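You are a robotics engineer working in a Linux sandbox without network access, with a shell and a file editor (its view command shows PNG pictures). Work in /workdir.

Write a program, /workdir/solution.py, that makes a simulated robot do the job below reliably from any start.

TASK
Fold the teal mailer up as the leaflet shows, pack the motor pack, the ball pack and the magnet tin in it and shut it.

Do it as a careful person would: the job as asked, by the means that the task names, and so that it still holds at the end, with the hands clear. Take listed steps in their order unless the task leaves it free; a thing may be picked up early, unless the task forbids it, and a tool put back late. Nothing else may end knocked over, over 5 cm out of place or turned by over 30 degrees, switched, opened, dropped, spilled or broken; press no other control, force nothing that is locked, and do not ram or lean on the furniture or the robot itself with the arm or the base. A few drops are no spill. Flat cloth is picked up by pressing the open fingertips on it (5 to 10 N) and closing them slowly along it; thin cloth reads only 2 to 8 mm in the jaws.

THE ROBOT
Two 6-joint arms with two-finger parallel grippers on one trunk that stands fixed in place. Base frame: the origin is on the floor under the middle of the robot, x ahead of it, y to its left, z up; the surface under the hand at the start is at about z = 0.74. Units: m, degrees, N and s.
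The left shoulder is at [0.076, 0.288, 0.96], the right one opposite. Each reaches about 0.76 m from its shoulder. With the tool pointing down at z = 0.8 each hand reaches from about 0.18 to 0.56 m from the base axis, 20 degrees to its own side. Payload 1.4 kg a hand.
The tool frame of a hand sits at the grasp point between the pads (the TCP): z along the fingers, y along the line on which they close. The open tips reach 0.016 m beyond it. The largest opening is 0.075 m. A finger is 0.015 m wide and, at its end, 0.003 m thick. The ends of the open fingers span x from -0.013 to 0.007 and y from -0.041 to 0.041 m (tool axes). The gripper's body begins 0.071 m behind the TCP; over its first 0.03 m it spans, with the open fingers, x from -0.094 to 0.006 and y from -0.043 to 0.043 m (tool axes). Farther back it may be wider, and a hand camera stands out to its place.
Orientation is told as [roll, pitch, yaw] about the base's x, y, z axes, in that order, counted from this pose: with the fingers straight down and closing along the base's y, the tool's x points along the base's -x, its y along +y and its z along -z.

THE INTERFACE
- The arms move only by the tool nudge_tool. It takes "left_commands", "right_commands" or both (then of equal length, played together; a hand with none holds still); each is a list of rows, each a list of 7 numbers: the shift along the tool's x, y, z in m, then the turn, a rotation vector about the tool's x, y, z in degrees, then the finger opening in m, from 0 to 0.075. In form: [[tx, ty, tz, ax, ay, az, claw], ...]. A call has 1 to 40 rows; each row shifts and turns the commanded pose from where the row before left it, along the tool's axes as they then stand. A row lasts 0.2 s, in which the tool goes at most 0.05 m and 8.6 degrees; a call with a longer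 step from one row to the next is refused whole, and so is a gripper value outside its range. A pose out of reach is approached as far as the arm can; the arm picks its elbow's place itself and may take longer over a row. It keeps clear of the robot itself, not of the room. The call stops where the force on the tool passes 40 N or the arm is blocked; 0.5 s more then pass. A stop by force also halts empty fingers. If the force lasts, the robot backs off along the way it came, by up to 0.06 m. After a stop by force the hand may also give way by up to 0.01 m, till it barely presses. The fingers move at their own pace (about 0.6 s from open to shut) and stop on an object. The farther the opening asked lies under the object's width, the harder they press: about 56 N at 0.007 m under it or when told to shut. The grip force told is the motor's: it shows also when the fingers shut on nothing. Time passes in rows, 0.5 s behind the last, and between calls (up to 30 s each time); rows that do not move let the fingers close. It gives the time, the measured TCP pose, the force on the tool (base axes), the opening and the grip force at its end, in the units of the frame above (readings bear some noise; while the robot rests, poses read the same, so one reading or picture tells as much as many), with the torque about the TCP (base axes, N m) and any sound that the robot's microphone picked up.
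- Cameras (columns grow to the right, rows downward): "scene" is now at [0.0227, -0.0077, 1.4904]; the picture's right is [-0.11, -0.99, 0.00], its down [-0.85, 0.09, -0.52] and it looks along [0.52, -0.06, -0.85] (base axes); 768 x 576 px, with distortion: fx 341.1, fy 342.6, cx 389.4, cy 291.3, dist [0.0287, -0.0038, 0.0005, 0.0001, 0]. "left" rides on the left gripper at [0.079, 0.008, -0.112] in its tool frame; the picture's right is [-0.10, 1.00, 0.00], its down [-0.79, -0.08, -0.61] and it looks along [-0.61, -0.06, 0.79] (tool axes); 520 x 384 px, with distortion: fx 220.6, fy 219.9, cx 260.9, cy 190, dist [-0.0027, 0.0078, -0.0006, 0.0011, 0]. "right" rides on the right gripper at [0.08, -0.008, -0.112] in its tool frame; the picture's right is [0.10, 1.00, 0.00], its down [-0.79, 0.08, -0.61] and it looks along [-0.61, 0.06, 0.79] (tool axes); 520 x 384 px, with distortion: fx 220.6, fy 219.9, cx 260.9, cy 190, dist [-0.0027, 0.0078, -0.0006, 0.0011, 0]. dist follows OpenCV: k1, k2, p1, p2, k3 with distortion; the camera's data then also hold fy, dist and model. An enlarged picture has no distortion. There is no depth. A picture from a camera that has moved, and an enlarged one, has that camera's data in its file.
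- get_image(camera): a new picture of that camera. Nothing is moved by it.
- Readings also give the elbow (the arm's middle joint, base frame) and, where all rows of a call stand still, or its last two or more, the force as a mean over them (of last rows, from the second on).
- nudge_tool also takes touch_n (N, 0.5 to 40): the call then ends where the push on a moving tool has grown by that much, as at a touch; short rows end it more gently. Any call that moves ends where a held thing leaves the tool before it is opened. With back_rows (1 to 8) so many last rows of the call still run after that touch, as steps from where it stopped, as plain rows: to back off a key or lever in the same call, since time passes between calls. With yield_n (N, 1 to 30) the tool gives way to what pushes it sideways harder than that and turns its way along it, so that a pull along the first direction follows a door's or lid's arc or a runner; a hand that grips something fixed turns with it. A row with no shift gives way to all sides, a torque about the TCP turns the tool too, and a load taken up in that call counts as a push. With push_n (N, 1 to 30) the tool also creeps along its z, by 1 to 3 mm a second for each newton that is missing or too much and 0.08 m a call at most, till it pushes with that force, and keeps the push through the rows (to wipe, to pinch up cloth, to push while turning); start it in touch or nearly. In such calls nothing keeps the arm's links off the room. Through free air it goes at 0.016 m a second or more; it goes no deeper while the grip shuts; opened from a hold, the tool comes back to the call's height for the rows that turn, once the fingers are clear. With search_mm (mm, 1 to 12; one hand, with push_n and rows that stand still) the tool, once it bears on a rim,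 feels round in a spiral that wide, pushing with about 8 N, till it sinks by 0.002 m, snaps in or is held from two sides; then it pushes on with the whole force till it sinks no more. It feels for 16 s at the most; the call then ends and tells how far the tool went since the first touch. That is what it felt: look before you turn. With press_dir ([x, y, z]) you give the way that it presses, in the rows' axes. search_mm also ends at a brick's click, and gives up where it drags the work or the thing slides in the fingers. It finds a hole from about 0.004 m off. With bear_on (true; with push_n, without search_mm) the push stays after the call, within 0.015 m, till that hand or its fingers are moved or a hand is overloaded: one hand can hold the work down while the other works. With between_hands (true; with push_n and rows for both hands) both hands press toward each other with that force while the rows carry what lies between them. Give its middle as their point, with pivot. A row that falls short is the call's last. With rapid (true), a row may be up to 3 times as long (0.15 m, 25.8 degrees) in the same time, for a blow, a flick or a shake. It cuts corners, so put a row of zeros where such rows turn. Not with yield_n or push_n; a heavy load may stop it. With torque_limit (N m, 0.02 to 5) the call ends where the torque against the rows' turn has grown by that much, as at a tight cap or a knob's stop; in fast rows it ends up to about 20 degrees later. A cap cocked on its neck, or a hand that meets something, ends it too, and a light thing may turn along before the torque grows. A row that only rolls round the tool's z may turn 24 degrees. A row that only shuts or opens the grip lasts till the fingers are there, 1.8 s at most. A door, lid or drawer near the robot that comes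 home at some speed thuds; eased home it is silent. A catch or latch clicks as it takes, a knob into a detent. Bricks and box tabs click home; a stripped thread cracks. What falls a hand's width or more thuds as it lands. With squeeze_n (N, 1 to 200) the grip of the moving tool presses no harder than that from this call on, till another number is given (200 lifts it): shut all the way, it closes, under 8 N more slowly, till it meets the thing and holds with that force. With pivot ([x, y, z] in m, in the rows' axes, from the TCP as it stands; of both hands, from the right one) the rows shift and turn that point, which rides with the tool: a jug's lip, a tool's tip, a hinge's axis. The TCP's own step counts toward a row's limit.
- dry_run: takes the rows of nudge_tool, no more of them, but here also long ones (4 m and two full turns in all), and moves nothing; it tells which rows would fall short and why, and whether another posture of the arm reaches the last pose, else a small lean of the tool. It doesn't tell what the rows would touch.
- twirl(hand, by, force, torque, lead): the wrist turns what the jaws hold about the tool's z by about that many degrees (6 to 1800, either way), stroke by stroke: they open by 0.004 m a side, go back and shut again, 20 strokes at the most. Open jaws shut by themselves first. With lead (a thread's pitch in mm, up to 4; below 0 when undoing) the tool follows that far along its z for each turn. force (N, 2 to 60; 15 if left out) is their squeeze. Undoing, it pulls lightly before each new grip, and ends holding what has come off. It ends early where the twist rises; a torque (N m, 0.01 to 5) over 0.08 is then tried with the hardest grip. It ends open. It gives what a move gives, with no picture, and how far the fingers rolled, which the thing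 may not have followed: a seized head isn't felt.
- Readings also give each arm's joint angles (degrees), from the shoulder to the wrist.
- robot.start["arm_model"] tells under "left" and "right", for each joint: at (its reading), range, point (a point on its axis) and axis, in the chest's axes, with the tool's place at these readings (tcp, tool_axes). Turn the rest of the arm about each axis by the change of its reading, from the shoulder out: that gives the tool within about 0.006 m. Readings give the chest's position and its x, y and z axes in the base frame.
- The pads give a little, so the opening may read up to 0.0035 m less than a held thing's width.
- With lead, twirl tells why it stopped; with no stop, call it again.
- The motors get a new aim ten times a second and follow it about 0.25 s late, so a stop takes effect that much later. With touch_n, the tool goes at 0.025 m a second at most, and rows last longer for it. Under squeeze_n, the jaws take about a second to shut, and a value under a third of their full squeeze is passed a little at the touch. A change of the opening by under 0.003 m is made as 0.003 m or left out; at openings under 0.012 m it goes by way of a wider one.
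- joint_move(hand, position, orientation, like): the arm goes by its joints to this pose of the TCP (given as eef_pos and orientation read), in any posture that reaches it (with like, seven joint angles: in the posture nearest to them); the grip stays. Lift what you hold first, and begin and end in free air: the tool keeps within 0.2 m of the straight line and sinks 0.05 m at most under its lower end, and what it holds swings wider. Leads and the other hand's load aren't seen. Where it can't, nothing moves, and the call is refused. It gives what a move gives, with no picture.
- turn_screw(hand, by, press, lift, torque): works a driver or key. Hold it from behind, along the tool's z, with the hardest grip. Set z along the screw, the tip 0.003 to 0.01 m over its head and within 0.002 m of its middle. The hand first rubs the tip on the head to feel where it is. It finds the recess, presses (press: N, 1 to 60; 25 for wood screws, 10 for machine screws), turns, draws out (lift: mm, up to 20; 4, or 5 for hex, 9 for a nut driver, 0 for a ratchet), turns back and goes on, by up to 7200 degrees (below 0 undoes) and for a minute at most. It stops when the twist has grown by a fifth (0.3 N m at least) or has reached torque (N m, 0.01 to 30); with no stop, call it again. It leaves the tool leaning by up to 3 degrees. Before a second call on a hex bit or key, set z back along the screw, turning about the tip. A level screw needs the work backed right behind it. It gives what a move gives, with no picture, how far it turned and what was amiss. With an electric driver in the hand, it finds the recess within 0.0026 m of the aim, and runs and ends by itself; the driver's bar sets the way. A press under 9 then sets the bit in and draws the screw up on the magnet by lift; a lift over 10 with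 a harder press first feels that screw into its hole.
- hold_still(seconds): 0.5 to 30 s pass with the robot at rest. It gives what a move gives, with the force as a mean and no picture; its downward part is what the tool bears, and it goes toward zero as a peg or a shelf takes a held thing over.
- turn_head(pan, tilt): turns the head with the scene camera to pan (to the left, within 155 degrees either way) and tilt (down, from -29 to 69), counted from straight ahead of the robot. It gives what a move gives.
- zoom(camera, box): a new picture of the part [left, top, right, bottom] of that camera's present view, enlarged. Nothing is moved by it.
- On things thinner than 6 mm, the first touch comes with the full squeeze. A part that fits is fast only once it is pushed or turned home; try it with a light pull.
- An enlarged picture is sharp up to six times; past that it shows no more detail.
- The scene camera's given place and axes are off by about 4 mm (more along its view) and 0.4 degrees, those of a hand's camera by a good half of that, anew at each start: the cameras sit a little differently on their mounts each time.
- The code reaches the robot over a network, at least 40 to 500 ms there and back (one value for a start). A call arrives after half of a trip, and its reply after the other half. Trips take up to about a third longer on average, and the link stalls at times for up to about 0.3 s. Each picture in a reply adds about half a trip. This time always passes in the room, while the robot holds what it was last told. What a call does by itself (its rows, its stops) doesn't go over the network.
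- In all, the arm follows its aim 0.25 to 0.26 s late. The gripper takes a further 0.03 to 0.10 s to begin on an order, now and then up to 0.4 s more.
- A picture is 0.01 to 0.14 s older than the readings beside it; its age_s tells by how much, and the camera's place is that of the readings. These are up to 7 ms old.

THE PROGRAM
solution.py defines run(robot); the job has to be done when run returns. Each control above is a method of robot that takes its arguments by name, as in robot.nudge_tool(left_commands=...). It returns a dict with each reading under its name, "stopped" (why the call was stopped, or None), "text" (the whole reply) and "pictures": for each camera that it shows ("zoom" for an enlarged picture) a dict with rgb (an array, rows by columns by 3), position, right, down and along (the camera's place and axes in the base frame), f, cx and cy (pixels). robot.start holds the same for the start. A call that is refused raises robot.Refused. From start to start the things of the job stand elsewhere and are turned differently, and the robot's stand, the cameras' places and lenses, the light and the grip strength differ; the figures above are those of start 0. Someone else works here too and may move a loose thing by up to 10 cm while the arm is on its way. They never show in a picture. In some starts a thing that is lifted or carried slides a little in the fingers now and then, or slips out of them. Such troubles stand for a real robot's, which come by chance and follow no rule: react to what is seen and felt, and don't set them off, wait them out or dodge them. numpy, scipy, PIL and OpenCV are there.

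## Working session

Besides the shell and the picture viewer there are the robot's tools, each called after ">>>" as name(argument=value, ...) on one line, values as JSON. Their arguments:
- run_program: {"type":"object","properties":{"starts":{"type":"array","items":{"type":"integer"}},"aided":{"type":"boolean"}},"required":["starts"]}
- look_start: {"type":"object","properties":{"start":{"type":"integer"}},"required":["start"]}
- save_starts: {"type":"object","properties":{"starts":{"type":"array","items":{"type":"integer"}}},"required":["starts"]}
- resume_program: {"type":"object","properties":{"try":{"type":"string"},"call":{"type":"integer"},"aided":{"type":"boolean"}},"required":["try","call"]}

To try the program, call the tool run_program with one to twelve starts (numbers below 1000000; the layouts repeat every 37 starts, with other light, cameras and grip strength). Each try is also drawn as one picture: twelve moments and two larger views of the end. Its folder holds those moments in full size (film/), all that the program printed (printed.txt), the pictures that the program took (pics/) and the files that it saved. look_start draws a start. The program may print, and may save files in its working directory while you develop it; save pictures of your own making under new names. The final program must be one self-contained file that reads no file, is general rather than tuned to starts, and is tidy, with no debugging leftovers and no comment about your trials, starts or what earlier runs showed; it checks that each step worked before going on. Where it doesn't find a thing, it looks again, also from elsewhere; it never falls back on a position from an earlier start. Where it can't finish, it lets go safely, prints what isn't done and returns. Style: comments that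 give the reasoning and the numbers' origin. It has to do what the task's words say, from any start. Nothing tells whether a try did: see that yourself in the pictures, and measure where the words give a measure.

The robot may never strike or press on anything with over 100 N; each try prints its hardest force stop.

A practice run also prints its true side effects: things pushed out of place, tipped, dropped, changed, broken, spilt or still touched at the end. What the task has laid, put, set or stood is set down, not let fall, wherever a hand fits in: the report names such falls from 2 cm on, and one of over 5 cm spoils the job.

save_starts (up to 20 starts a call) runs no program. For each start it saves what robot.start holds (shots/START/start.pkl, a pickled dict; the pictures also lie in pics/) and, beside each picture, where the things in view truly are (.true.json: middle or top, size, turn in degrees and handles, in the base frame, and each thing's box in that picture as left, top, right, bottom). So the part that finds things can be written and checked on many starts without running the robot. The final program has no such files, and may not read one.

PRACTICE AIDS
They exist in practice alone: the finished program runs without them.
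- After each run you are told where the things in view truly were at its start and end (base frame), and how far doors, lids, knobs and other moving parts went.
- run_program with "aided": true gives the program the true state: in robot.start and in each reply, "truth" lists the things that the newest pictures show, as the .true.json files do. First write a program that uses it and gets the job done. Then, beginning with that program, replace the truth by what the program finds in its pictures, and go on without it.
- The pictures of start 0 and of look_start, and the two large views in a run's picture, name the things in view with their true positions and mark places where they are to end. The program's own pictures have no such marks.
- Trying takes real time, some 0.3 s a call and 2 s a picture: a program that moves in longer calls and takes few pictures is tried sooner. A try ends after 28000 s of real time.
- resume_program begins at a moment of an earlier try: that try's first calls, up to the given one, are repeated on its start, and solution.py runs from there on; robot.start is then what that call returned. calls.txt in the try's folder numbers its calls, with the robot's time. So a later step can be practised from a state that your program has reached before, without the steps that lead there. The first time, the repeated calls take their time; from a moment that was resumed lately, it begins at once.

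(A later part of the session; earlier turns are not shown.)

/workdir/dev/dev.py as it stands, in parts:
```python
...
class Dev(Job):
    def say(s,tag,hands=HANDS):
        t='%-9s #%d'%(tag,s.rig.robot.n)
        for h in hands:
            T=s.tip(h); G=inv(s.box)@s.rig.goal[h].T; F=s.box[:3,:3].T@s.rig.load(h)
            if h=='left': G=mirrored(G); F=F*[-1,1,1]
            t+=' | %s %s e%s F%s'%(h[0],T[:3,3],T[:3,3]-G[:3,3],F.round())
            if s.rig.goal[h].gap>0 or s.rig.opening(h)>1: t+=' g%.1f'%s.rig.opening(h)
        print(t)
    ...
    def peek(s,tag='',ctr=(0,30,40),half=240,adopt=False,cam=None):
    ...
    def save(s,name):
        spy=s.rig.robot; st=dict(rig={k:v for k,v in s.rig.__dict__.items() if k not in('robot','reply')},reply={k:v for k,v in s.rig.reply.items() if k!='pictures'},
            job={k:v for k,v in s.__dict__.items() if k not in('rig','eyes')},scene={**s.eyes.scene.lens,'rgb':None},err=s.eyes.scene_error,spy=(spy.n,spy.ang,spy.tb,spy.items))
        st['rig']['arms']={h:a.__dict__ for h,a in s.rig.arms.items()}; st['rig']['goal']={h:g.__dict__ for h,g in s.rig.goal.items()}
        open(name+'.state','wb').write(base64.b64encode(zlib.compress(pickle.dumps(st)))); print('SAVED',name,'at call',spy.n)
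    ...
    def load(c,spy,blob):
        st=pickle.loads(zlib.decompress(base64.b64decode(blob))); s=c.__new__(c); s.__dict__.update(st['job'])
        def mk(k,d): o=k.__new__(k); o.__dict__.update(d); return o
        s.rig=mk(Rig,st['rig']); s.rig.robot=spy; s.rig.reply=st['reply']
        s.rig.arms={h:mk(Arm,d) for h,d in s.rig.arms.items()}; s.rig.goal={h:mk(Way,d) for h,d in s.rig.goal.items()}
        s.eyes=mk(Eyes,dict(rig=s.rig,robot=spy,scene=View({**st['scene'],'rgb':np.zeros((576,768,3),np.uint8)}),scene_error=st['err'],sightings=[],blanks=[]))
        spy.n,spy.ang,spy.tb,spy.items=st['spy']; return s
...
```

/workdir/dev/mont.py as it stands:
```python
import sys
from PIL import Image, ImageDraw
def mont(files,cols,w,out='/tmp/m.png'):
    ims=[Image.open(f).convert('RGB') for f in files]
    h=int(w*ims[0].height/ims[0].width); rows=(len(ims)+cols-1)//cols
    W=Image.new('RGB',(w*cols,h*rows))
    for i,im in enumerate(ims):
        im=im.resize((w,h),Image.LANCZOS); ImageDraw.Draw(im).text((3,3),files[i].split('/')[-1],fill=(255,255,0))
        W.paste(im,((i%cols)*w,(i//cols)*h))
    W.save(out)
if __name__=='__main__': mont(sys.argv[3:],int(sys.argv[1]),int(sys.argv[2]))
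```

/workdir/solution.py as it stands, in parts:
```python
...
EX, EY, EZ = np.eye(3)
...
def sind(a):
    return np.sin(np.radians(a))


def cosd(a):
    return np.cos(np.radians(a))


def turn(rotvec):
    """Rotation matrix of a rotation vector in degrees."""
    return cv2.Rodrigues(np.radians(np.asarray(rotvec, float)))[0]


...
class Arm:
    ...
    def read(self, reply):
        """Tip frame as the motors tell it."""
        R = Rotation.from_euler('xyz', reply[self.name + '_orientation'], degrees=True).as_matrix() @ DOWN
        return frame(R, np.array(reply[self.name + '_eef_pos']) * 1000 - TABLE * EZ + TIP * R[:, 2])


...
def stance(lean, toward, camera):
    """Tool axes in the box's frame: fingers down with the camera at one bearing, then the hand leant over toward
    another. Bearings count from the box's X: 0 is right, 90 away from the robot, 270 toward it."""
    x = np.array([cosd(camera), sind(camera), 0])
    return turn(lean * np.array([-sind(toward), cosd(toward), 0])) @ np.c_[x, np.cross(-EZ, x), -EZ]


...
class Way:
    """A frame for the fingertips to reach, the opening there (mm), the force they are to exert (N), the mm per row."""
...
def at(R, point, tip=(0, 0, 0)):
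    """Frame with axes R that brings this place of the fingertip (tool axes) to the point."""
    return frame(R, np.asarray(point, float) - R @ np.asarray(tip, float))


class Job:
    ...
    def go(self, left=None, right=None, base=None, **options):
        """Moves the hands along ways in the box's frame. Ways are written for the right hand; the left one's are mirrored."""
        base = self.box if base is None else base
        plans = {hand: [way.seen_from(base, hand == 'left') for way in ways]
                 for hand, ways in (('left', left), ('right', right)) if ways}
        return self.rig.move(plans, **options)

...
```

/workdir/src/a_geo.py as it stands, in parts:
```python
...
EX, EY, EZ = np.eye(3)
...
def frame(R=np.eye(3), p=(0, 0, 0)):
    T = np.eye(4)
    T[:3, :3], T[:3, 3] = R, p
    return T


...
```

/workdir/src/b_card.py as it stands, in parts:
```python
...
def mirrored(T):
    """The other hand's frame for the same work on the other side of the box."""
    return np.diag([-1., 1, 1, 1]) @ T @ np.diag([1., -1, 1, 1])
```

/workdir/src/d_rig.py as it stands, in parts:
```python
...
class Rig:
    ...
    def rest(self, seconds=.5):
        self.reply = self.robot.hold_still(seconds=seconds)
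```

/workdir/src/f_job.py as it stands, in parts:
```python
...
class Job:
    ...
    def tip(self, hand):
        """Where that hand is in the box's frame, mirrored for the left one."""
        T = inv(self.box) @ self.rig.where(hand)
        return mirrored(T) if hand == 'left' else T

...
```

View /workdir/runs/021_start4/film.png

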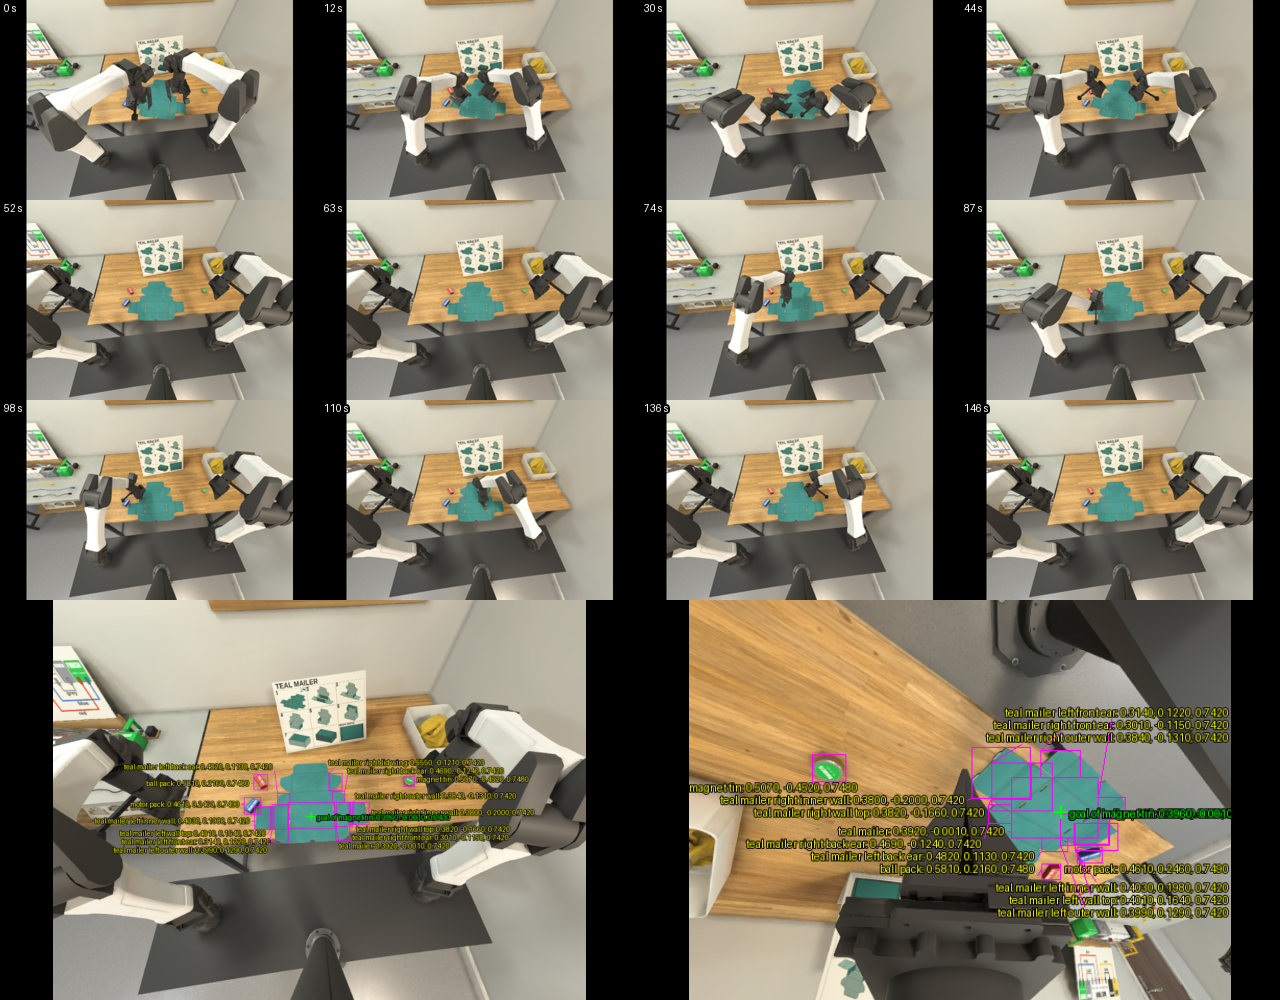

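```bash
cd /workdir && cat runs/021_start4/printed.txt | head -60; ls runs/021_start4/pics | head -80; python3 - <<E
import json
t=json.load(open('shots/4/pics/000_scene.true.json'))
for x in t['things']: print({k:v for k,v in x.items() if k not in('box',)})
E
```

```text
   !! 5 left joints allow a turn about the tool's z of: [80.0, -160.0] right joints allow a turn about the tool's z of: [160.0, -80.0]
   !! 9 left joints allow a turn about the tool's z of: [0.0, -240.0] right joints allow a turn about the tool's z of: [240.0, 0.0]
   !! 13 left joints allow a turn about the tool's z of: [0.0, -240.0] right joints allow a turn about the tool's z of: [240.0, 0.0]
   !! 17 left joints allow a turn about the tool's z of: [70.0, -170.0] right joints allow a turn about the tool's z of: [170.0, -70.0]
   !! 21 left joints allow a turn about the tool's z of: [110.0, -120.0] right joints allow a turn about the tool's z of: [120.0, -110.0]
   !! 25 left joints allow a turn about the tool's z of: [220.0, -20.0] right joints allow a turn about the tool's z of: [20.0, -220.0]
   !! 29 left joints allow a turn about the tool's z of: [160.0, -80.0] right joints allow a turn about the tool's z of: [80.0, -160.0]
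   !! 33 left joints allow a turn about the tool's z of: [70.0, -180.0] right joints allow a turn about the tool's z of: [180.0, -70.0]
[0.2 1.  1.9 2.3 2.6 2.6 3.3 3.  2.7 3.1 3.9 3.1 4.  2.9 3.9]
blank [412.5 -26.2 -14.4] true (array([412., -24., 741.]), -14.0, 0)
left [ 0.8  0.   0.4 -1.2  1.9  0.6  0.7 -1.8 -1.7 -0.1 -0.5 -0.1 -2.3  1.2 -0.1 -0.4 -0.1 -0. ]
right [-0.3  1.1  0.3  1.   0.3 -1.3  4.   0.2 -1.6  0.  -1.4 -0.  -1.6 -0.3 -3.6 -0.2  0.1  0.1]
[-1.1  3.9 -8.8 -0.4  0.1  0.1]
   !! 34 left joints allow a turn about the tool's z of: [80.0, -160.0] right joints allow a turn about the tool's z of: [160.0, -80.0]
   !! 35 left joints allow a turn about the tool's z of: [80.0, -160.0] right joints allow a turn about the tool's z of: [160.0, -80.0]
   !! 36 left joints allow a turn about the tool's z of: [80.0, -160.0] right joints allow a turn about the tool's z of: [160.0, -80.0]
   !! 37 left joints allow a turn about the tool's z of: [70.0, -180.0] right joints allow a turn about the tool's z of: [180.0, -70.0]
True [396.1  -7.3  -6.1]
  ~ box d=[-0.2  0.6 -0.2] tilt 0 
   !! 41 left joints allow a turn about the tool's z of: [80.0, -160.0] right joints allow a turn about the tool's z of: [160.0, -80.0]
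   !! 42 left joints allow a turn about the tool's z of: [80.0, -160.0] right joints allow a turn about the tool's z of: [160.0, -80.0]
   !! 43 left joints allow a turn about the tool's z of: [80.0, -160.0] right joints allow a turn about the tool's z of: [160.0, -80.0]
   !! 44 left joints allow a turn about the tool's z of: [70.0, -180.0] right joints allow a turn about the tool's z of: [180.0, -70.0]
True [391.9  -3.4  -3.8]
  ~ box d=[-0.3 -0.3  0.4] tilt 0 LT 0
SAVED flat at call 47
   !! 48 left joints allow a turn about the tool's z of: [150.0, -90.0]
above     #48 | l [58.7  5.5 11.4] e[-1.3 -0.5  2.4] F[ 2. -4.  1.]
   !! 49 left joints allow a turn about the tool's z of: [150.0, -90.0]
5N 2.9    #50 | l [59.6  6.6  2.9] e[-0.4  0.6 -0.1] F[-1.  1.  2.]
   !! 51 left joints allow a turn about the tool's z of: [150.0, -90.0]
20N 0.2   #52 | l [61.1  6.6  0.2] e[ 1.1  0.6 -2.8] F[ 0. -1. 19.]
   !! 53 left joints allow a turn about the tool's z of: [150.0, -90.0]
   !! 54 left joints allow a turn about the tool's z of: [60.0, -180.0]
above     #54 | l [ 39.6 -79.2  14. ] e[-0.5  0.8  1.6] F[ 1. -0.  3.]
   !! 55 left joints allow a turn about the tool's z of: [60.0, -180.0]
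5N 1.9    #56 | l [ 45.  -83.2   5.3] e[ 4.9 -3.2 -1.2] F[ 2. -3.  8.]
   !! 57 left joints allow a turn about the tool's z of: [60.0, -180.0]
20N -0.8  #58 | l [ 47.1 -84.8   2.5] e[ 7.  -4.8 -4. ] F[ 2. -2. 26.]
   !! 59 left joints allow a turn about the tool's z of: [60.0, -180.0]
   !! 60 left joints allow a turn about the tool's z of: [150.0, -90.0]
above     #60 | l [129.7   4.9  14.1] e[-0.3 -0.   1.6] F[-0. -1.  3.]
   !! 61 left joints allow a turn about the tool's z of: [150.0, -90.0]
5N 1.8    #62 | l [132.4  -0.8   5.1] e[ 2.4 -5.7 -1.4] F[ 3. -5. 10.]
   !! 63 left joints allow a turn about the tool's z of: [150.0, -100.0]
20N -2.2  #64 | l [134.2  -5.    1.1] e[ 4.2 -9.9 -5.4] F[ 1. -4. 26.]
   !! 65 left joints allow a turn about the tool's z of: [150.0, -90.0]
   !! 66 left joints allow a turn about the tool's z of: [70.0, -160.0]
above     #66 | l [115.5  93.9  14.6] e[-0.1  1.2  2.6] F[ 0. -1.  1.]
   !! 67 left joints allow a turn about the tool's z of: [70.0, -160.0]
5N 2.3    #68 | l [116.9  88.6   5.2] e[ 1.3 -4.2 -0.8] F[ 1. -3.  6.]
   !! 69 left joints allow a turn about the tool's z of: [70.0, -170.0]
20N -1.0  #70 | l [118.9  87.    1.8] e[ 3.4 -5.8 -4.2] F[ 1.  0. 22.]
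   !! 71 left joints allow a turn about the tool's z of: [70.0, -160.0]
   !! 72 left joints allow a turn about the tool's z of: [70.0, -180.0] right joints allow a turn about the tool's z of: [180.0, -70.0]
   !! 73 right joints allow a turn about the tool's z of: [80.0, -160.0]
above     #73 | r [59.8  6.   9.5] e[-0.2 -0.   0.5] F[ 0. -0.  2.]
   !! 74 right joints allow a turn about the tool's z of: [80.0, -160.0]
5N 2.4    #75 | r [60.9  6.6  2.4] e[ 0.9  0.6 -0.6] F[ 1. -2.  6.]
   !! 76 right joints allow a turn about the tool's z of: [80.0, -160.0]
000_left.json
000_left.png
000_right.json
000_right.png
000_scene.json
000_scene.png
003_scene.json
003_scene.png
004_zoom.json
004_zoom.png
007_left.json
007_left.png
008_right.json
008_right.png
012_left.json
012_left.png
013_right.json
013_right.png
016_left.json
016_left.png
017_right.json
017_right.png
022_left.json
022_left.png
023_right.json
023_right.png
026_left.json
026_left.png
027_right.json
027_right.png
031_left.json
031_left.png
032_right.json
032_right.png
036_left.json
036_left.png
037_right.json
037_right.png
045_scene.json
045_scene.png
046_zoom.json
046_zoom.png
047_zoom.json
047_zoom.png
054_scene.json
054_scene.png
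055_zoom.json
055_zoom.png
056_zoom.json
056_zoom.png
119_zoom.json
119_zoom.png
{'name': 'teal mailer', 'centre': [0.412, -0.024, 0.741], 'size': [0.196, 0.108, 0.003], 'yaw': -104.0, 'tilt': 0, 'foot_top_z': [0.74, 0.743]}
{'name': 'motor pack', 'centre': [0.461, 0.246, 0.749], 'size': [0.062, 0.034, 0.018], 'yaw': 147.0, 'tilt': 0, 'foot_top_z': [0.74, 0.758]}
{'name': 'teal mailer inside', 'top': [0.416, -0.025, 0.743], 'size': [0.152, 0.081], 'yaw': -104.0}
{'name': 'ball pack', 'centre': [0.581, 0.216, 0.748], 'size': [0.07, 0.03, 0.017], 'yaw': -151.0, 'tilt': 0, 'foot_top_z': [0.74, 0.757]}
{'name': 'magnet tin', 'centre': [0.507, -0.452, 0.748], 'size': [0.042, 0.042, 0.017], 'yaw': -129.0, 'tilt': 0, 'foot_top_z': [0.74, 0.757]}
{'name': 'teal mailer right front ear', 'centre': [0.302, -0.119, 0.741], 'handles': [[0.302, -0.138, 0.741]], 'moves': 'turns', 'axis': [-0.97, 0.24, 0.0], 'pivot': [0.306, -0.095, 0.741], 'now': -0.0, 'shut_open': [90.0, 0.0]}
{'name': 'teal mailer right outer wall', 'centre': [0.381, -0.15, 0.741], 'moves': 'turns', 'axis': [-0.97, 0.24, 0.0], 'pivot': [0.389, -0.119, 0.741], 'now': -0.0, 'shut_open': [90.0, 0.0]}
{'name': 'teal mailer right wall top', 'centre': [0.373, -0.184, 0.741], 'moves': 'turns', 'axis': [-0.97, 0.24, 0.0], 'pivot': [0.374, -0.181, 0.741], 'now': 0.0, 'shut_open': [90.0, 0.0]}
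{'name': 'teal mailer right inner wall', 'centre': [0.365, -0.217, 0.741], 'handles': [[0.359, -0.24, 0.741]], 'moves': 'turns', 'axis': [-0.97, 0.24, 0.0], 'pivot': [0.372, -0.187, 0.741], 'now': 0.0, 'shut_open': [90.0, 0.0]}
{'name': 'teal mailer left front ear', 'centre': [0.359, 0.111, 0.741], 'handles': [[0.367, 0.128, 0.741]], 'moves': 'turns', 'axis': [0.97, -0.24, 0.0], 'pivot': [0.351, 0.089, 0.741], 'now': -0.0, 'shut_open': [90.0, 0.0]}
{'name': 'teal mailer front wall', 'centre': [0.33, -0.004, 0.741], 'moves': 'turns', 'axis': [0.24, 0.97, 0.0], 'pivot': [0.36, -0.011, 0.741], 'now': 0.0, 'shut_open': [90.0, 0.0]}
{'name': 'teal mailer right back ear', 'centre': [0.466, -0.159, 0.741], 'handles': [[0.458, -0.176, 0.741]], 'moves': 'turns', 'axis': [-0.97, 0.24, 0.0], 'pivot': [0.473, -0.137, 0.741], 'now': 0.0, 'shut_open': [90.0, 0.0]}
{'name': 'teal mailer left outer wall', 'centre': [0.443, 0.102, 0.741], 'moves': 'turns', 'axis': [0.97, -0.24, 0.0], 'pivot': [0.436, 0.072, 0.741], 'now': -0.0, 'shut_open': [90.0, 0.0]}
{'name': 'teal mailer back wall', 'centre': [0.495, -0.044, 0.741], 'moves': 'turns', 'axis': [-0.24, -0.97, 0.0], 'pivot': [0.465, -0.037, 0.741], 'now': -0.0, 'shut_open': [90.0, 0.0]}
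{'name': 'teal mailer left wall top', 'centre': [0.452, 0.136, 0.741], 'moves': 'turns', 'axis': [0.97, -0.24, 0.0], 'pivot': [0.451, 0.133, 0.741], 'now': 0.0, 'shut_open': [90.0, 0.0]}
{'name': 'teal mailer left inner wall', 'centre': [0.46, 0.169, 0.741], 'handles': [[0.465, 0.192, 0.741]], 'moves': 'turns', 'axis': [0.97, -0.24, 0.0], 'pivot': [0.452, 0.139, 0.741], 'now': 0.0, 'shut_open': [90.0, 0.0]}
```

```bash
cd /workdir && ls runs | head -30; ls pics | head; ls runs/00*/pics | head -60
```

```text
002_start0
003_start0
004_start0
005_start0
006_start19
007_start19
008_start19
009_start19
010_start19
011_start19
012_start16
013_start16
014_start19
015_start16
016_start16
017_start19
018_start19
019_start16
019_start4
020_start16
021_start4
runs/002_start0/pics:
000_left.json
000_left.png
000_right.json
000_right.png
000_scene.json
000_scene.png
003_scene.json
003_scene.png
004_zoom.json
004_zoom.png
005_zoom.json
005_zoom.png
006_zoom.json
006_zoom.png
007_zoom.json
007_zoom.png
008_zoom.json
008_zoom.png
009_zoom.json
009_zoom.png

runs/003_start0/pics:
000_left.json
000_left.png
000_right.json
000_right.png
000_scene.json
000_scene.png
003_scene.json
003_scene.png
006_zoom.json
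006_zoom.png
008_zoom.json
008_zoom.png
011_zoom.json
011_zoom.png
015_zoom.json
015_zoom.png
018_zoom.json
018_zoom.png
020_zoom.json
020_zoom.png

runs/004_start0/pics:
000_left.json
000_left.png
000_right.json
000_right.png
000_scene.json
000_scene.png
017_zoom.json
017_zoom.png
023_zoom.json
023_zoom.png
025_zoom.json
025_zoom.png
027_zoom.json
027_zoom.png
030_zoom.json
```

```bash
cd /workdir && python3 dev/mont.py 3 400 runs/002_start0/pics/00[4-9]_zoom.png
```

```text
(no output)
```

View /tmp/m.png

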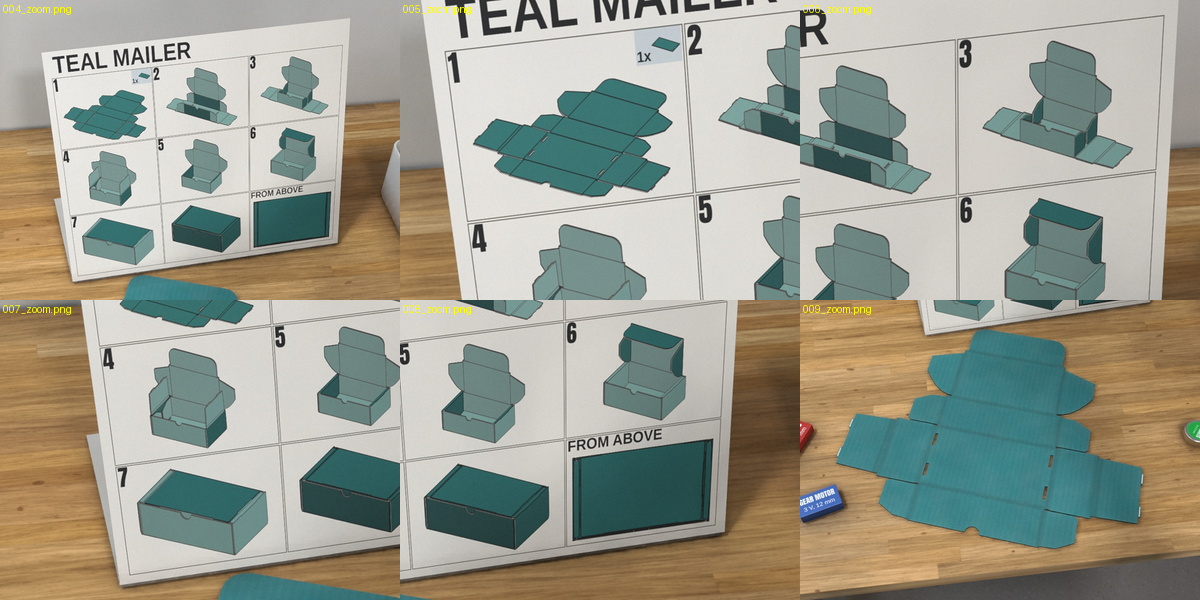

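```bash
cd /workdir && cat > dev/prim.py <<'E'

CORNER=(6,0,0)
def press(R,p,f,gap=0.,c=CORNER,side=(0,0,0),high=50):
    p=np.array(p,float)
    return [Way(at(R,p+high*EZ,c),gap),Way(at(R,p+6*EZ,c),gap),Way(at(R,p-1*EZ,c),gap,pace=4),Way(at(R,p,c),gap,force=np.array(side)-f*EZ)]
def unpress(R,p,gap=0.,c=CORNER,high=50):
    p=np.array(p,float)
    return [Way(at(R,p,c),gap),Way(at(R,p+6*EZ,c),gap,pace=4),Way(at(R,p+high*EZ,c),gap)]
def still(w,n=2): return [w]*n
E
cat > dev/x2.py <<'E'
def main(s):
    RH=stance(30,0,0); ph=(-15,88,3)
    R=turn(EX*8)@stance(35,0,0); X=45
    def edge(a,out=0,up=0): return np.array([X,54-(171+1.9+out)*cosd(a),1.5+(171+out)*sind(a)-1.5*cosd(a)+up])
    def rad(a): return np.array([0,cosd(a),-sind(a)])
    def tan(a): return np.array([0,sind(a),cosd(a)])
    s.go(left=[Way(at(RH,(-15,88,120),CORNER),40)],right=[Way(at(R,edge(0,4,120),CORNER))])
    s.go(left=press(RH,ph,14,40),right=press(R,edge(0,4),3)); s.say('land')
    P=4
    s.go(right=[Way(at(R,edge(0),CORNER),force=P*rad(0)-3*EZ)]+[Way(at(R,edge(0),CORNER),force=P*rad(0)-f*EZ) for f in (2,1,0)]); s.say('pre')
    s.go(right=[Way(at(R,edge(a),CORNER),force=P*rad(a)+tan(a)*.5) for a in (.3,.6,1,1.5,2,3,5,7,10)]); s.say('10'); s.peek()
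    for rng in ((13,16,20,25,30),(35,40,45),(50,55),(60,65)):
        s.go(right=[Way(at(R,edge(a),CORNER),force=P*rad(a)*(1-a/120)+tan(a)*1.) for a in rng]); s.say(str(rng[-1])); s.peek(ctr=(0,0,60))
    s.go(right=[Way(at(R,edge(65,15),CORNER),pace=5),Way(at(R,edge(65,50),CORNER))]); s.peek(ctr=(0,0,60))
    s.save('b1')
E
cat > mk <<'E'
#!/bin/bash
# mk EXPERIMENT [state file]
cd /workdir; { cat src/[a-y]_*.py dev/dev.py dev/prim.py; if [ -n "$2" ]; then echo "STATE='$(cat $2)'"; else echo "STATE=None"; fi; cat dev/$1.py; } > solution.py; python3 -c "import ast;ast.parse(open('/workdir/solution.py').read())"
E
./mk x2 runs/021_start4/flat.state
```

```text
(no output)
```

>>> resume_program(try="021_start4", call=47, aided=true)

```text
start 4: the program ran to its end; ended at 83 s after 15 calls; force stops 0; side effects: mailer back is still touched; picture: runs/022_start4/film.png
truly, at the start (base frame, m): teal mailer middle [0.412, -0.024, 0.741], turned -104.0 degrees; motor pack middle [0.461, 0.246, 0.749], turned 147.0 degrees; teal mailer inside top [0.416, -0.025, 0.743], turned -104.0 degrees; ball pack middle [0.581, 0.216, 0.748], turned -151.0 degrees; magnet tin middle [0.507, -0.452, 0.748], turned -129.0 degrees; teal mailer right front ear middle [0.302, -0.119, 0.741], turned to -0.0 degrees (shut 90.0, open 0.0); teal mailer right outer wall middle [0.381, -0.15, 0.741], turned to -0.0 degrees (shut 90.0, open 0.0); teal mailer right wall top middle [0.373, -0.184, 0.741], turned to 0.0 degrees (shut 90.0, open 0.0); teal mailer right inner wall middle [0.365, -0.217, 0.741], turned to 0.0 degrees (shut 90.0, open 0.0); teal mailer left front ear middle [0.359, 0.111, 0.741], turned to -0.0 degrees (shut 90.0, open 0.0); teal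 mailer front wall middle [0.33, -0.004, 0.741], turned to 0.0 degrees (shut 90.0, open 0.0); teal mailer right back ear middle [0.466, -0.159, 0.741], turned to 0.0 degrees (shut 90.0, open 0.0); teal mailer left outer wall middle [0.443, 0.102, 0.741], turned to -0.0 degrees (shut 90.0, open 0.0); teal mailer back wall middle [0.495, -0.044, 0.741], turned to -0.0 degrees (shut 90.0, open 0.0); teal mailer left wall top middle [0.452, 0.136, 0.741], turned to 0.0 degrees (shut 90.0, open 0.0); teal mailer left inner wall middle [0.46, 0.169, 0.741], turned to 0.0 degrees (shut 90.0, open 0.0)
truly, at the end (base frame, m): teal mailer middle [0.392, -0.001, 0.75], turned -93.0 degrees; motor pack middle [0.461, 0.246, 0.749], turned 147.0 degrees; teal mailer inside top [0.396, -0.001, 0.751], turned -93.0 degrees; ball pack middle [0.581, 0.216, 0.748], turned -151.0 degrees; magnet tin middle [0.507, -0.452, 0.748], turned -129.0 degrees; teal mailer back wall middle [0.477, -0.006, 0.742], turned to 9.1 degrees (shut 90.0, open 0.0); teal mailer lid middle [0.56, -0.011, 0.742], turned to 0.5 degrees (shut 90.0, open 0.0); teal mailer right back ear middle [0.468, -0.124, 0.742], turned to 0.1 degrees (shut 90.0, open 0.0); teal mailer right lid wing middle [0.554, -0.121, 0.742], turned to 0.1 degrees (shut 90.0, open 0.0); teal mailer left back ear middle [0.482, 0.113, 0.742], turned to 0.1 degrees (shut 90.0, open 0.0); teal mailer right outer wall middle [0.385, -0.131, 0.751], turned to 0.5 degrees (shut 90.0, open 0.0); teal mailer left lid wing middle [0.567, 0.099, 0.742], turned to 0.1 degrees (shut 90.0, open 0.0); teal mailer left outer wall middle [0.399, 0.129, 0.75], turned to 0.4 degrees (shut 90.0, open 0.0); teal mailer tuck flap middle [0.641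, -0.015, 0.742], turned to -0.0 degrees (shut 90.0, open 0.0); teal mailer front wall middle [0.308, 0.004, 0.764], turned to 0.7 degrees (shut 90.0, open 0.0); teal mailer right wall top middle [0.383, -0.166, 0.751], turned to 0.4 degrees (shut 90.0, open 0.0)
truly, parts that move: teal mailer right front ear turns from 90 (shut) to 0 (open) degrees: -0 at the start, -0 to -0 on the way, 0 at the end; teal mailer right outer wall turns from 90 (shut) to 0 (open) degrees: -0 at the start, -0 to 0.5 on the way, 0.5 at the end; teal mailer right wall top turns from 90 (shut) to 0 (open) degrees: 0 at the start, 0 to 0.4 on the way, 0.4 at the end; teal mailer right inner wall turns from 90 (shut) to 0 (open) degrees: 0 at the start, 0 to 0 on the way, -0 at the end; teal mailer left front ear turns from 90 (shut) to 0 (open) degrees: -0 at the start, -0 to -0 on the way, 0 at the end; teal mailer front wall turns from 90 (shut) to 0 (open) degrees: 0 at the start, -0.7 to 5.4 on the way, 0.7 at the end; teal mailer right back ear turns from 90 (shut) to 0 (open) degrees: 0 at the start, 0 to 0.1 on the way, 0.1 at the end; teal mailer left outer wall turns from 90 (shut) to 0 (open) degrees: -0 at the start, -0 to 0.4 on the way, 0.4 at the end
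land      #49 | l [-17.7  86.6   3.5] e[ 2.5 -1.4 -2.5] F[-0.  0. 16.] g39.9 | r [  46.  -126.9   -0.5] e[ 5.9 -3.5 -3.9] F[-1.  1. -1.]
pre       #50 | l [-17.8  86.8   3.4] e[ 2.4 -1.2 -2.6] F[-0.  0. 15.] g39.9 | r [  44.7 -116.7    1.4] e[ 4.6  2.7 -2. ] F[ 2. -3. -0.]
10        #51 | l [-17.8  86.8   3.5] e[ 2.4 -1.2 -2.5] F[-0. -0. 16.] g39.9 | r [  44.4 -114.    30.8] e[ 4.4  2.7 -2.4] F[ 1. -2. -4.]
  ~ box d=[-0.4  0.7  0.4] tilt 9 F 3 B 8
30        #53 | l [-17.9  86.7   3.6] e[ 2.3 -1.3 -2.4] F[ 0. -1. 16.] g39.9 | r [ 44.2 -95.7  85.8] e[ 4.1  0.6 -3.3] F[-0. -2. -4.]
  ~ box d=[-0.7  5.7  0.4] tilt 27 F 5 B 26
45        #55 | l [-17.9  86.7   3.7] e[ 2.3 -1.3 -2.3] F[ 1. -0. 17.] g39.9 | r [ 43.8 -70.7 121.4] e[ 3.7 -2.  -3.4] F[-2.  0. -2.]
  ~ box d=[-0.1 13.8  0.4] tilt 41 F 5 B 41 LID 0
55        #57 | l [-17.9  86.7   3.6] e[ 2.3 -1.3 -2.4] F[-1. -0. 17.] g39.9 | r [ 40.4 -40.1 144.6] e[0.3 5.6 0.5] F[ 2. -3. -1.]
  ~ box d=[-0.4  0.7  0.4] tilt 9 F 1 B 9 LID 0 RO 0
65        #59 | l [-17.9  86.7   3.6] e[ 2.3 -1.3 -2.4] F[ 1. -1. 15.] g39.9 | r [ 41.3 -14.4 158.9] e[ 1.2  5.1 -0.3] F[ 2. -6. -2.]
  ~ box d=[-0.4  0.7  0.4] tilt 9 F 1 B 9 LID 0 RO 0
  ~ box d=[-0.4  0.7  0.4] tilt 9 F 1 B 9 LID 0 RO 0
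SAVED b1 at call 62
```

```bash
cd /workdir && ls runs/022_start4/pics runs/022_start4/film; python3 dev/mont.py 2 600 $(ls runs/022_start4/pics/*zoom.png | tail -6 | head -4)
```

```text
runs/022_start4/film:
00_0s.png
01_6s.png
02_17s.png
03_22s.png
04_30s.png
05_37s.png
06_49s.png
07_56s.png
08_63s.png
09_70s.png
10_83s.png
11_83s.png

runs/022_start4/pics:
058_zoom.json
058_zoom.png
064_zoom.json
064_zoom.png
067_zoom.json
067_zoom.png
069_zoom.json
069_zoom.png
071_zoom.json
071_zoom.png
073_zoom.json
073_zoom.png
076_zoom.json
076_zoom.png
```

View /tmp/m.png

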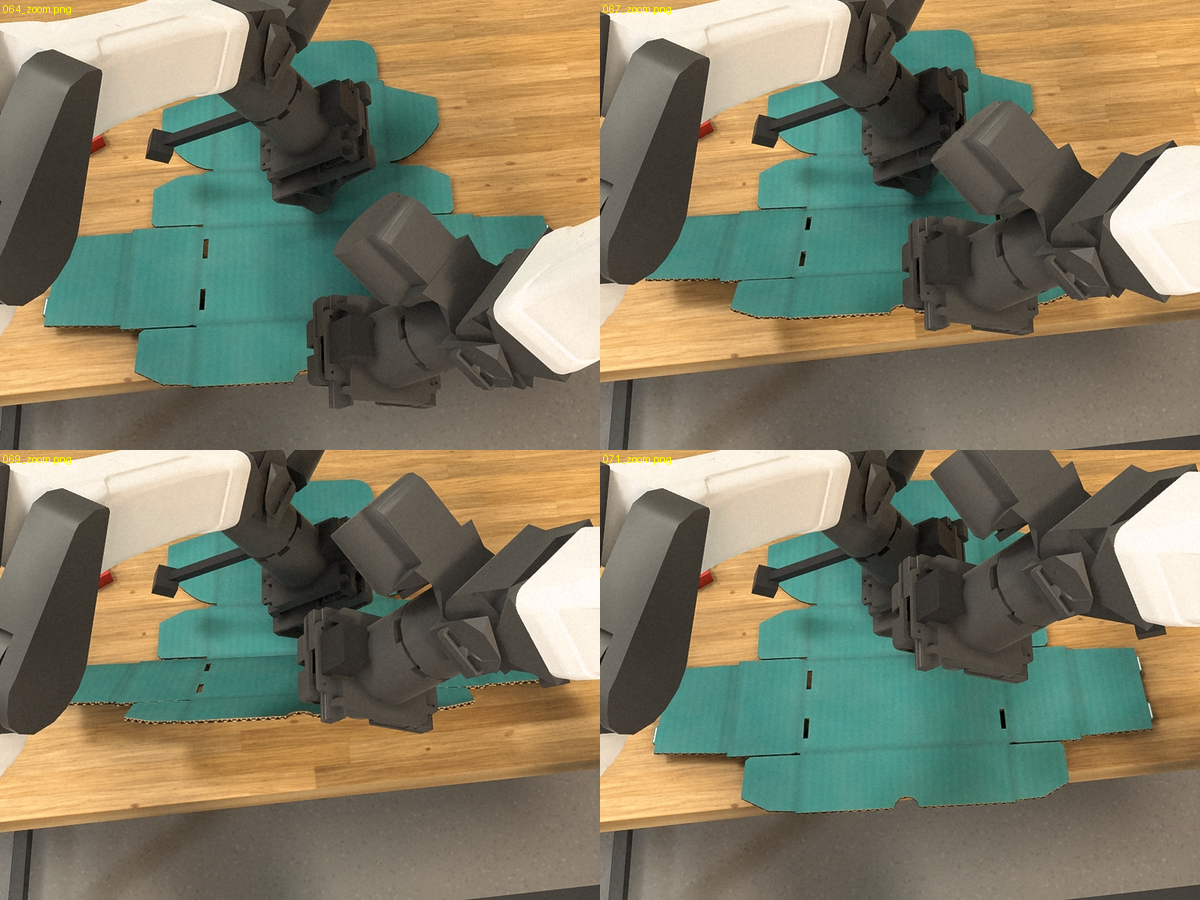

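```bash
cd /workdir && cat > dev/x2.py <<'E'
def main(s):
    RH=stance(30,0,0); ph=(-15,88,3)
    R=turn(EX*8)@stance(35,0,0); X=45
    def edge(a,out=0,up=0,x=X): return np.array([x,54-(171+1.9+out)*cosd(a),1.5+(171+out)*sind(a)-1.5*cosd(a)+up])
    s.go(left=[Way(at(RH,(-15,88,120),CORNER),40)],right=[Way(at(R,edge(0,4,120),CORNER))])
    s.go(left=press(RH,ph,14,40),right=press(R,edge(0,4),3)); s.say('land')
    H=4.
    w=[Way(at(R,edge(0),CORNER),force=H*EY-f*EZ) for f in (3,2,1,0)]
    w+=[Way(at(R,edge(a),CORNER),force=H*EY+.8*EZ) for a in (.3,.6,1,2,3,5,8,12,17,22,28,34,40,45,45)]
    s.go(right=w); s.say('45'); s.peek(ctr=(0,0,60))
    s.go(right=[Way(at(R,edge(a),CORNER),force=h*EY) for a,h in ((40,3),(35,2.5),(30,2),(25,1.5),(20,1),(15,.5),(12,0))]+[Way(at(R,edge(12,12),CORNER))]); s.say('down'); s.peek(ctr=(0,0,60))
    a0=s.folds['back']
    # second lift, edge 18 mm up the finger
    def face(a,lean,over=18):
        Q=turn(EX*lean)@stance(35,0,0); return at(Q,edge(a,-1.9),(0,5,-over)) if Q[1,1]>0 else at(Q,edge(a,-1.9),(0,-5,-over))
    s.go(right=[Way(frame(p=-12*EY)@face(a0,8)),Way(face(a0,8),force=3*EY)]); s.say('over')
    s.go(right=[Way(face(a,8),force=3*EY+.8*EZ) for a in np.arange(a0,60.1,(60-a0)/10)]); s.say('60'); s.peek(ctr=(0,0,60))
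    s.go(right=[Way(face(a,8),force=2*EY+.3*EZ) for a in (65,70,75)]); s.say('75'); s.peek(ctr=(0,0,60))
    s.go(right=[Way(face(a,8)) for a in (70,65,60,55,50,45,40,35,30)]+[Way(frame(p=-30*EY)@face(30,8))]); s.say('off'); s.peek(ctr=(0,0,60))
    s.save('b1')
E
./mk x2 runs/021_start4/flat.state
```

```text
(no output)
```

>>> resume_program(try="021_start4", call=47, aided=true)

```text
start 4: the program ran to its end; ended at 87 s after 13 calls; force stops 0; side effects: mailer back is still touched; picture: runs/023_start4/film.png
truly, at the start (base frame, m): teal mailer middle [0.412, -0.024, 0.741], turned -104.0 degrees; motor pack middle [0.461, 0.246, 0.749], turned 147.0 degrees; teal mailer inside top [0.416, -0.025, 0.743], turned -104.0 degrees; ball pack middle [0.581, 0.216, 0.748], turned -151.0 degrees; magnet tin middle [0.507, -0.452, 0.748], turned -129.0 degrees; teal mailer right front ear middle [0.302, -0.119, 0.741], turned to -0.0 degrees (shut 90.0, open 0.0); teal mailer right outer wall middle [0.381, -0.15, 0.741], turned to -0.0 degrees (shut 90.0, open 0.0); teal mailer right wall top middle [0.373, -0.184, 0.741], turned to 0.0 degrees (shut 90.0, open 0.0); teal mailer right inner wall middle [0.365, -0.217, 0.741], turned to 0.0 degrees (shut 90.0, open 0.0); teal mailer left front ear middle [0.359, 0.111, 0.741], turned to -0.0 degrees (shut 90.0, open 0.0); teal mailer front wall middle [0.33, -0.004, 0.741], turned to 0.0 degrees (shut 90.0, open 0.0); teal mailer right back ear middle [0.466, -0.159, 0.741], turned to 0.0 degrees (shut 90.0, open 0.0); teal mailer left outer wall middle [0.443, 0.102, 0.741], turned to -0.0 degrees (shut 90.0, open 0.0); teal mailer back wall middle [0.495, -0.044, 0.741], turned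 to -0.0 degrees (shut 90.0, open 0.0); teal mailer left wall top middle [0.452, 0.136, 0.741], turned to 0.0 degrees (shut 90.0, open 0.0); teal mailer left inner wall middle [0.46, 0.169, 0.741], turned to 0.0 degrees (shut 90.0, open 0.0)
truly, at the end (base frame, m): teal mailer middle [0.4, -0.001, 0.77], turned -93.0 degrees; motor pack middle [0.461, 0.246, 0.749], turned 147.0 degrees; teal mailer inside top [0.404, -0.002, 0.769], turned -93.0 degrees; ball pack middle [0.581, 0.216, 0.748], turned -151.0 degrees; magnet tin middle [0.507, -0.452, 0.748], turned -129.0 degrees; teal mailer back wall middle [0.478, -0.006, 0.742], turned to 31.1 degrees (shut 90.0, open 0.0); teal mailer front wall middle [0.328, 0.003, 0.815], turned to 1.3 degrees (shut 90.0, open 0.0); teal mailer lid middle [0.561, -0.011, 0.742], turned to 0.5 degrees (shut 90.0, open 0.0); teal mailer right front ear middle [0.322, -0.116, 0.814], turned to 0.0 degrees (shut 90.0, open 0.0); teal mailer right back ear middle [0.469, -0.124, 0.742], turned to 0.1 degrees (shut 90.0, open 0.0); teal mailer right lid wing middle [0.555, -0.121, 0.742], turned to 0.1 degrees (shut 90.0, open 0.0); teal mailer left back ear middle [0.483, 0.113, 0.742], turned to 0.1 degrees (shut 90.0, open 0.0); teal mailer right outer wall middle [0.393, -0.131, 0.77], turned to 1.0 degrees (shut 90.0, open 0.0); teal mailer left lid wing middle [0.568, 0.099, 0.742], turned to 0.1 degrees (shut 90.0, open 0.0); teal mailer left outer wall middle [0.408, 0.128, 0.77], turned to 0.9 degrees (shut 90.0, open 0.0); teal mailer tuck flap middle [0.641, -0.015, 0.742], turned to -0.0 degrees (shut 90.0, open 0.0)
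truly, parts that move: teal mailer right front ear turns from 90 (shut) to 0 (open) degrees: -0 at the start, -0 to -0 on the way, 0 at the end; teal mailer right outer wall turns from 90 (shut) to 0 (open) degrees: -0 at the start, -0 to 1.1 on the way, 1 at the end; teal mailer right wall top turns from 90 (shut) to 0 (open) degrees: 0 at the start, 0 to 0.4 on the way, 0.4 at the end; teal mailer right inner wall turns from 90 (shut) to 0 (open) degrees: 0 at the start, 0 to 0 on the way, -0 at the end; teal mailer left front ear turns from 90 (shut) to 0 (open) degrees: -0 at the start, -0 to -0 on the way, 0 at the end; teal mailer front wall turns from 90 (shut) to 0 (open) degrees: 0 at the start, 0 to 5.6 on the way, 1.3 at the end; teal mailer right back ear turns from 90 (shut) to 0 (open) degrees: 0 at the start, 0 to 0.1 on the way, 0.1 at the end; teal mailer left outer wall turns from 90 (shut) to 0 (open) degrees: -0 at the start, -0 to 0.9 on the way, 0.9 at the end
land      #49 | l [-17.7  86.6   3.5] e[ 2.5 -1.4 -2.5] F[-0.  0. 16.] g39.9 | r [  46.  -126.9   -0.5] e[ 5.9 -3.5 -3.9] F[-1.  1. -1.]
45        #50 | l [-17.9  86.7   3.7] e[ 2.3 -1.3 -2.3] F[ 1.  1. 17.] g39.9 | r [ 44.3 -65.8 124.5] e[ 4.2  2.9 -0.2] F[ 1. -3. -1.]
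  ~ box d=[-0.2 14.8  0.4] tilt 44 F 6 B 43 LID 0
down      #52 | l [-18.1  86.6   3.7] e[ 2.1 -1.4 -2.3] F[-0. -0. 16.] g39.9 | r [  40.  -128.1   41.5] e[-0.1 -0.7  0. ] F[-3.  4. -2.]
  ~ box d=[-0.5  2.7  0.4] tilt 16 F 1 B 16 LID 0 RO 0
over      #54 | l [-18.   86.7   3.5] e[ 2.2 -1.3 -2.5] F[-0. -2. 15.] g39.9 | r [  33.8 -111.    32.7] e[-0.9  2.1  0.8] F[ 2. -6.  1.]
60        #55 | l [-18.2  87.    3.6] e[ 2.  -1.  -2.4] F[ 1. -1. 16.] g39.9 | r [ 33.9 -31.3 134.5] e[-0.8  3.1  2.6] F[ 4. -6.  1.]
  ~ box d=[-0.9 26.7  0.4] tilt 59 F 5 B 58 LID 0 LO 1 RO 1
75        #57 | l [-18.2  86.9   3.6] e[ 1.9 -1.1 -2.4] F[-0. -1. 15.] g39.9 | r [ 33.8   9.3 151.3] e[-0.8  2.5  2.1] F[ 2. -7. -1.]
  ~ box d=[-0.7 39.8  0.4] tilt 74 F 5 B 74 LID 0 LO 1 RO 1
off       #59 | l [-18.5  87.    3.8] e[ 1.7 -1.  -2.2] F[-1.  1. 17.] g39.9 | r [  35.4 -127.6   68.7] e[ 0.7 -0.6 -0.7] F[-4.  2. -2.]
  ~ box d=[-0.8  8.7  0.4] tilt 32 F 1 B 31 LID 0 LO 1 RO 1
SAVED b1 at call 60
```

```bash
cd /workdir && cat > dev/x3.py <<'E'
def main(s):
    RH=mirrored(frame(stance(29,187,175)))[:3,:3]; ph=(60,22,3)
    R=turn(EX*8)@stance(35,0,0); X=45
    def pt(a,r=63,z=-1.5,x=X): return np.array([x,-54-r*cosd(a)+z*sind(a),1.5+r*sind(a)+z*cosd(a)])
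    def tan(a): return np.array([0,sind(a),cosd(a)])
    s.go(left=[Way(at(RH,(60,22,120),CORNER),30)],right=[Way(at(R,pt(0,69)+120*EZ,CORNER))])
    s.go(left=press(RH,ph,14,30),right=press(R,pt(0,69),3)); s.say('land')
    H=4.
    w=[Way(at(R,pt(0,65),CORNER),force=H*EY-f*EZ) for f in (3,2,1,0)]
    w+=[Way(at(R,pt(a,65),CORNER),force=(H+a/25)*EY+min(a/8,2)*EZ) for a in (1,2,3,5,8,12,17,22,28,34,40,45,45)]
    s.go(right=w); s.say('45'); s.peek(ctr=(0,0,60))
    s.go(right=[Way(at(R,pt(a,65),CORNER),force=h*EY) for a,h in ((40,4),(35,3),(30,2),(25,1),(20,0))]+[Way(at(R,pt(20,80),CORNER))]); s.say('down'); s.peek(ctr=(0,0,60))
    sg=np.sign(R[1,1])
    def face(a,over=13): return at(R,pt(a),(0,sg*4,-over))
    def tipon(a,r=52): return at(R,pt(a,r),(6,sg*2,0))
    for top in (70,90,110,130,150):
        a0=s.folds['front']
        if a0<50:
            w=[Way(frame(p=-12*EY)@face(a0)),Way(face(a0),force=2*EY)]+[Way(face(a),force=2.5*EY+(1 if a<50 else 0)*EZ) for a in np.linspace(a0,min(top,80),8)]
            if top>80: w+=[Way(tipon(a),force=2.5*tan(a)) for a in np.linspace(85,top,6)]
        else: w=[Way(frame(p=-12*EY)@face(a0))]+[Way(face(a) if a<80 else tipon(a),force=2.5*tan(a)) for a in np.linspace(a0,top,10)]
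        s.go(right=w); s.say(str(top)); s.peek(ctr=(0,0,60))
        T=s.tip('right'); out=at(R,(X,-135,50),CORNER)
        s.go(right=[Way(tipon(a),pace=8) for a in np.arange(top,79,-10)]+[Way(out,pace=8)]); s.peek('rest',ctr=(0,0,60))
    s.rig.rest(20); s.peek('later',ctr=(0,0,60))
E
./mk x3 runs/021_start4/flat.state
```

```text
(no output)
```

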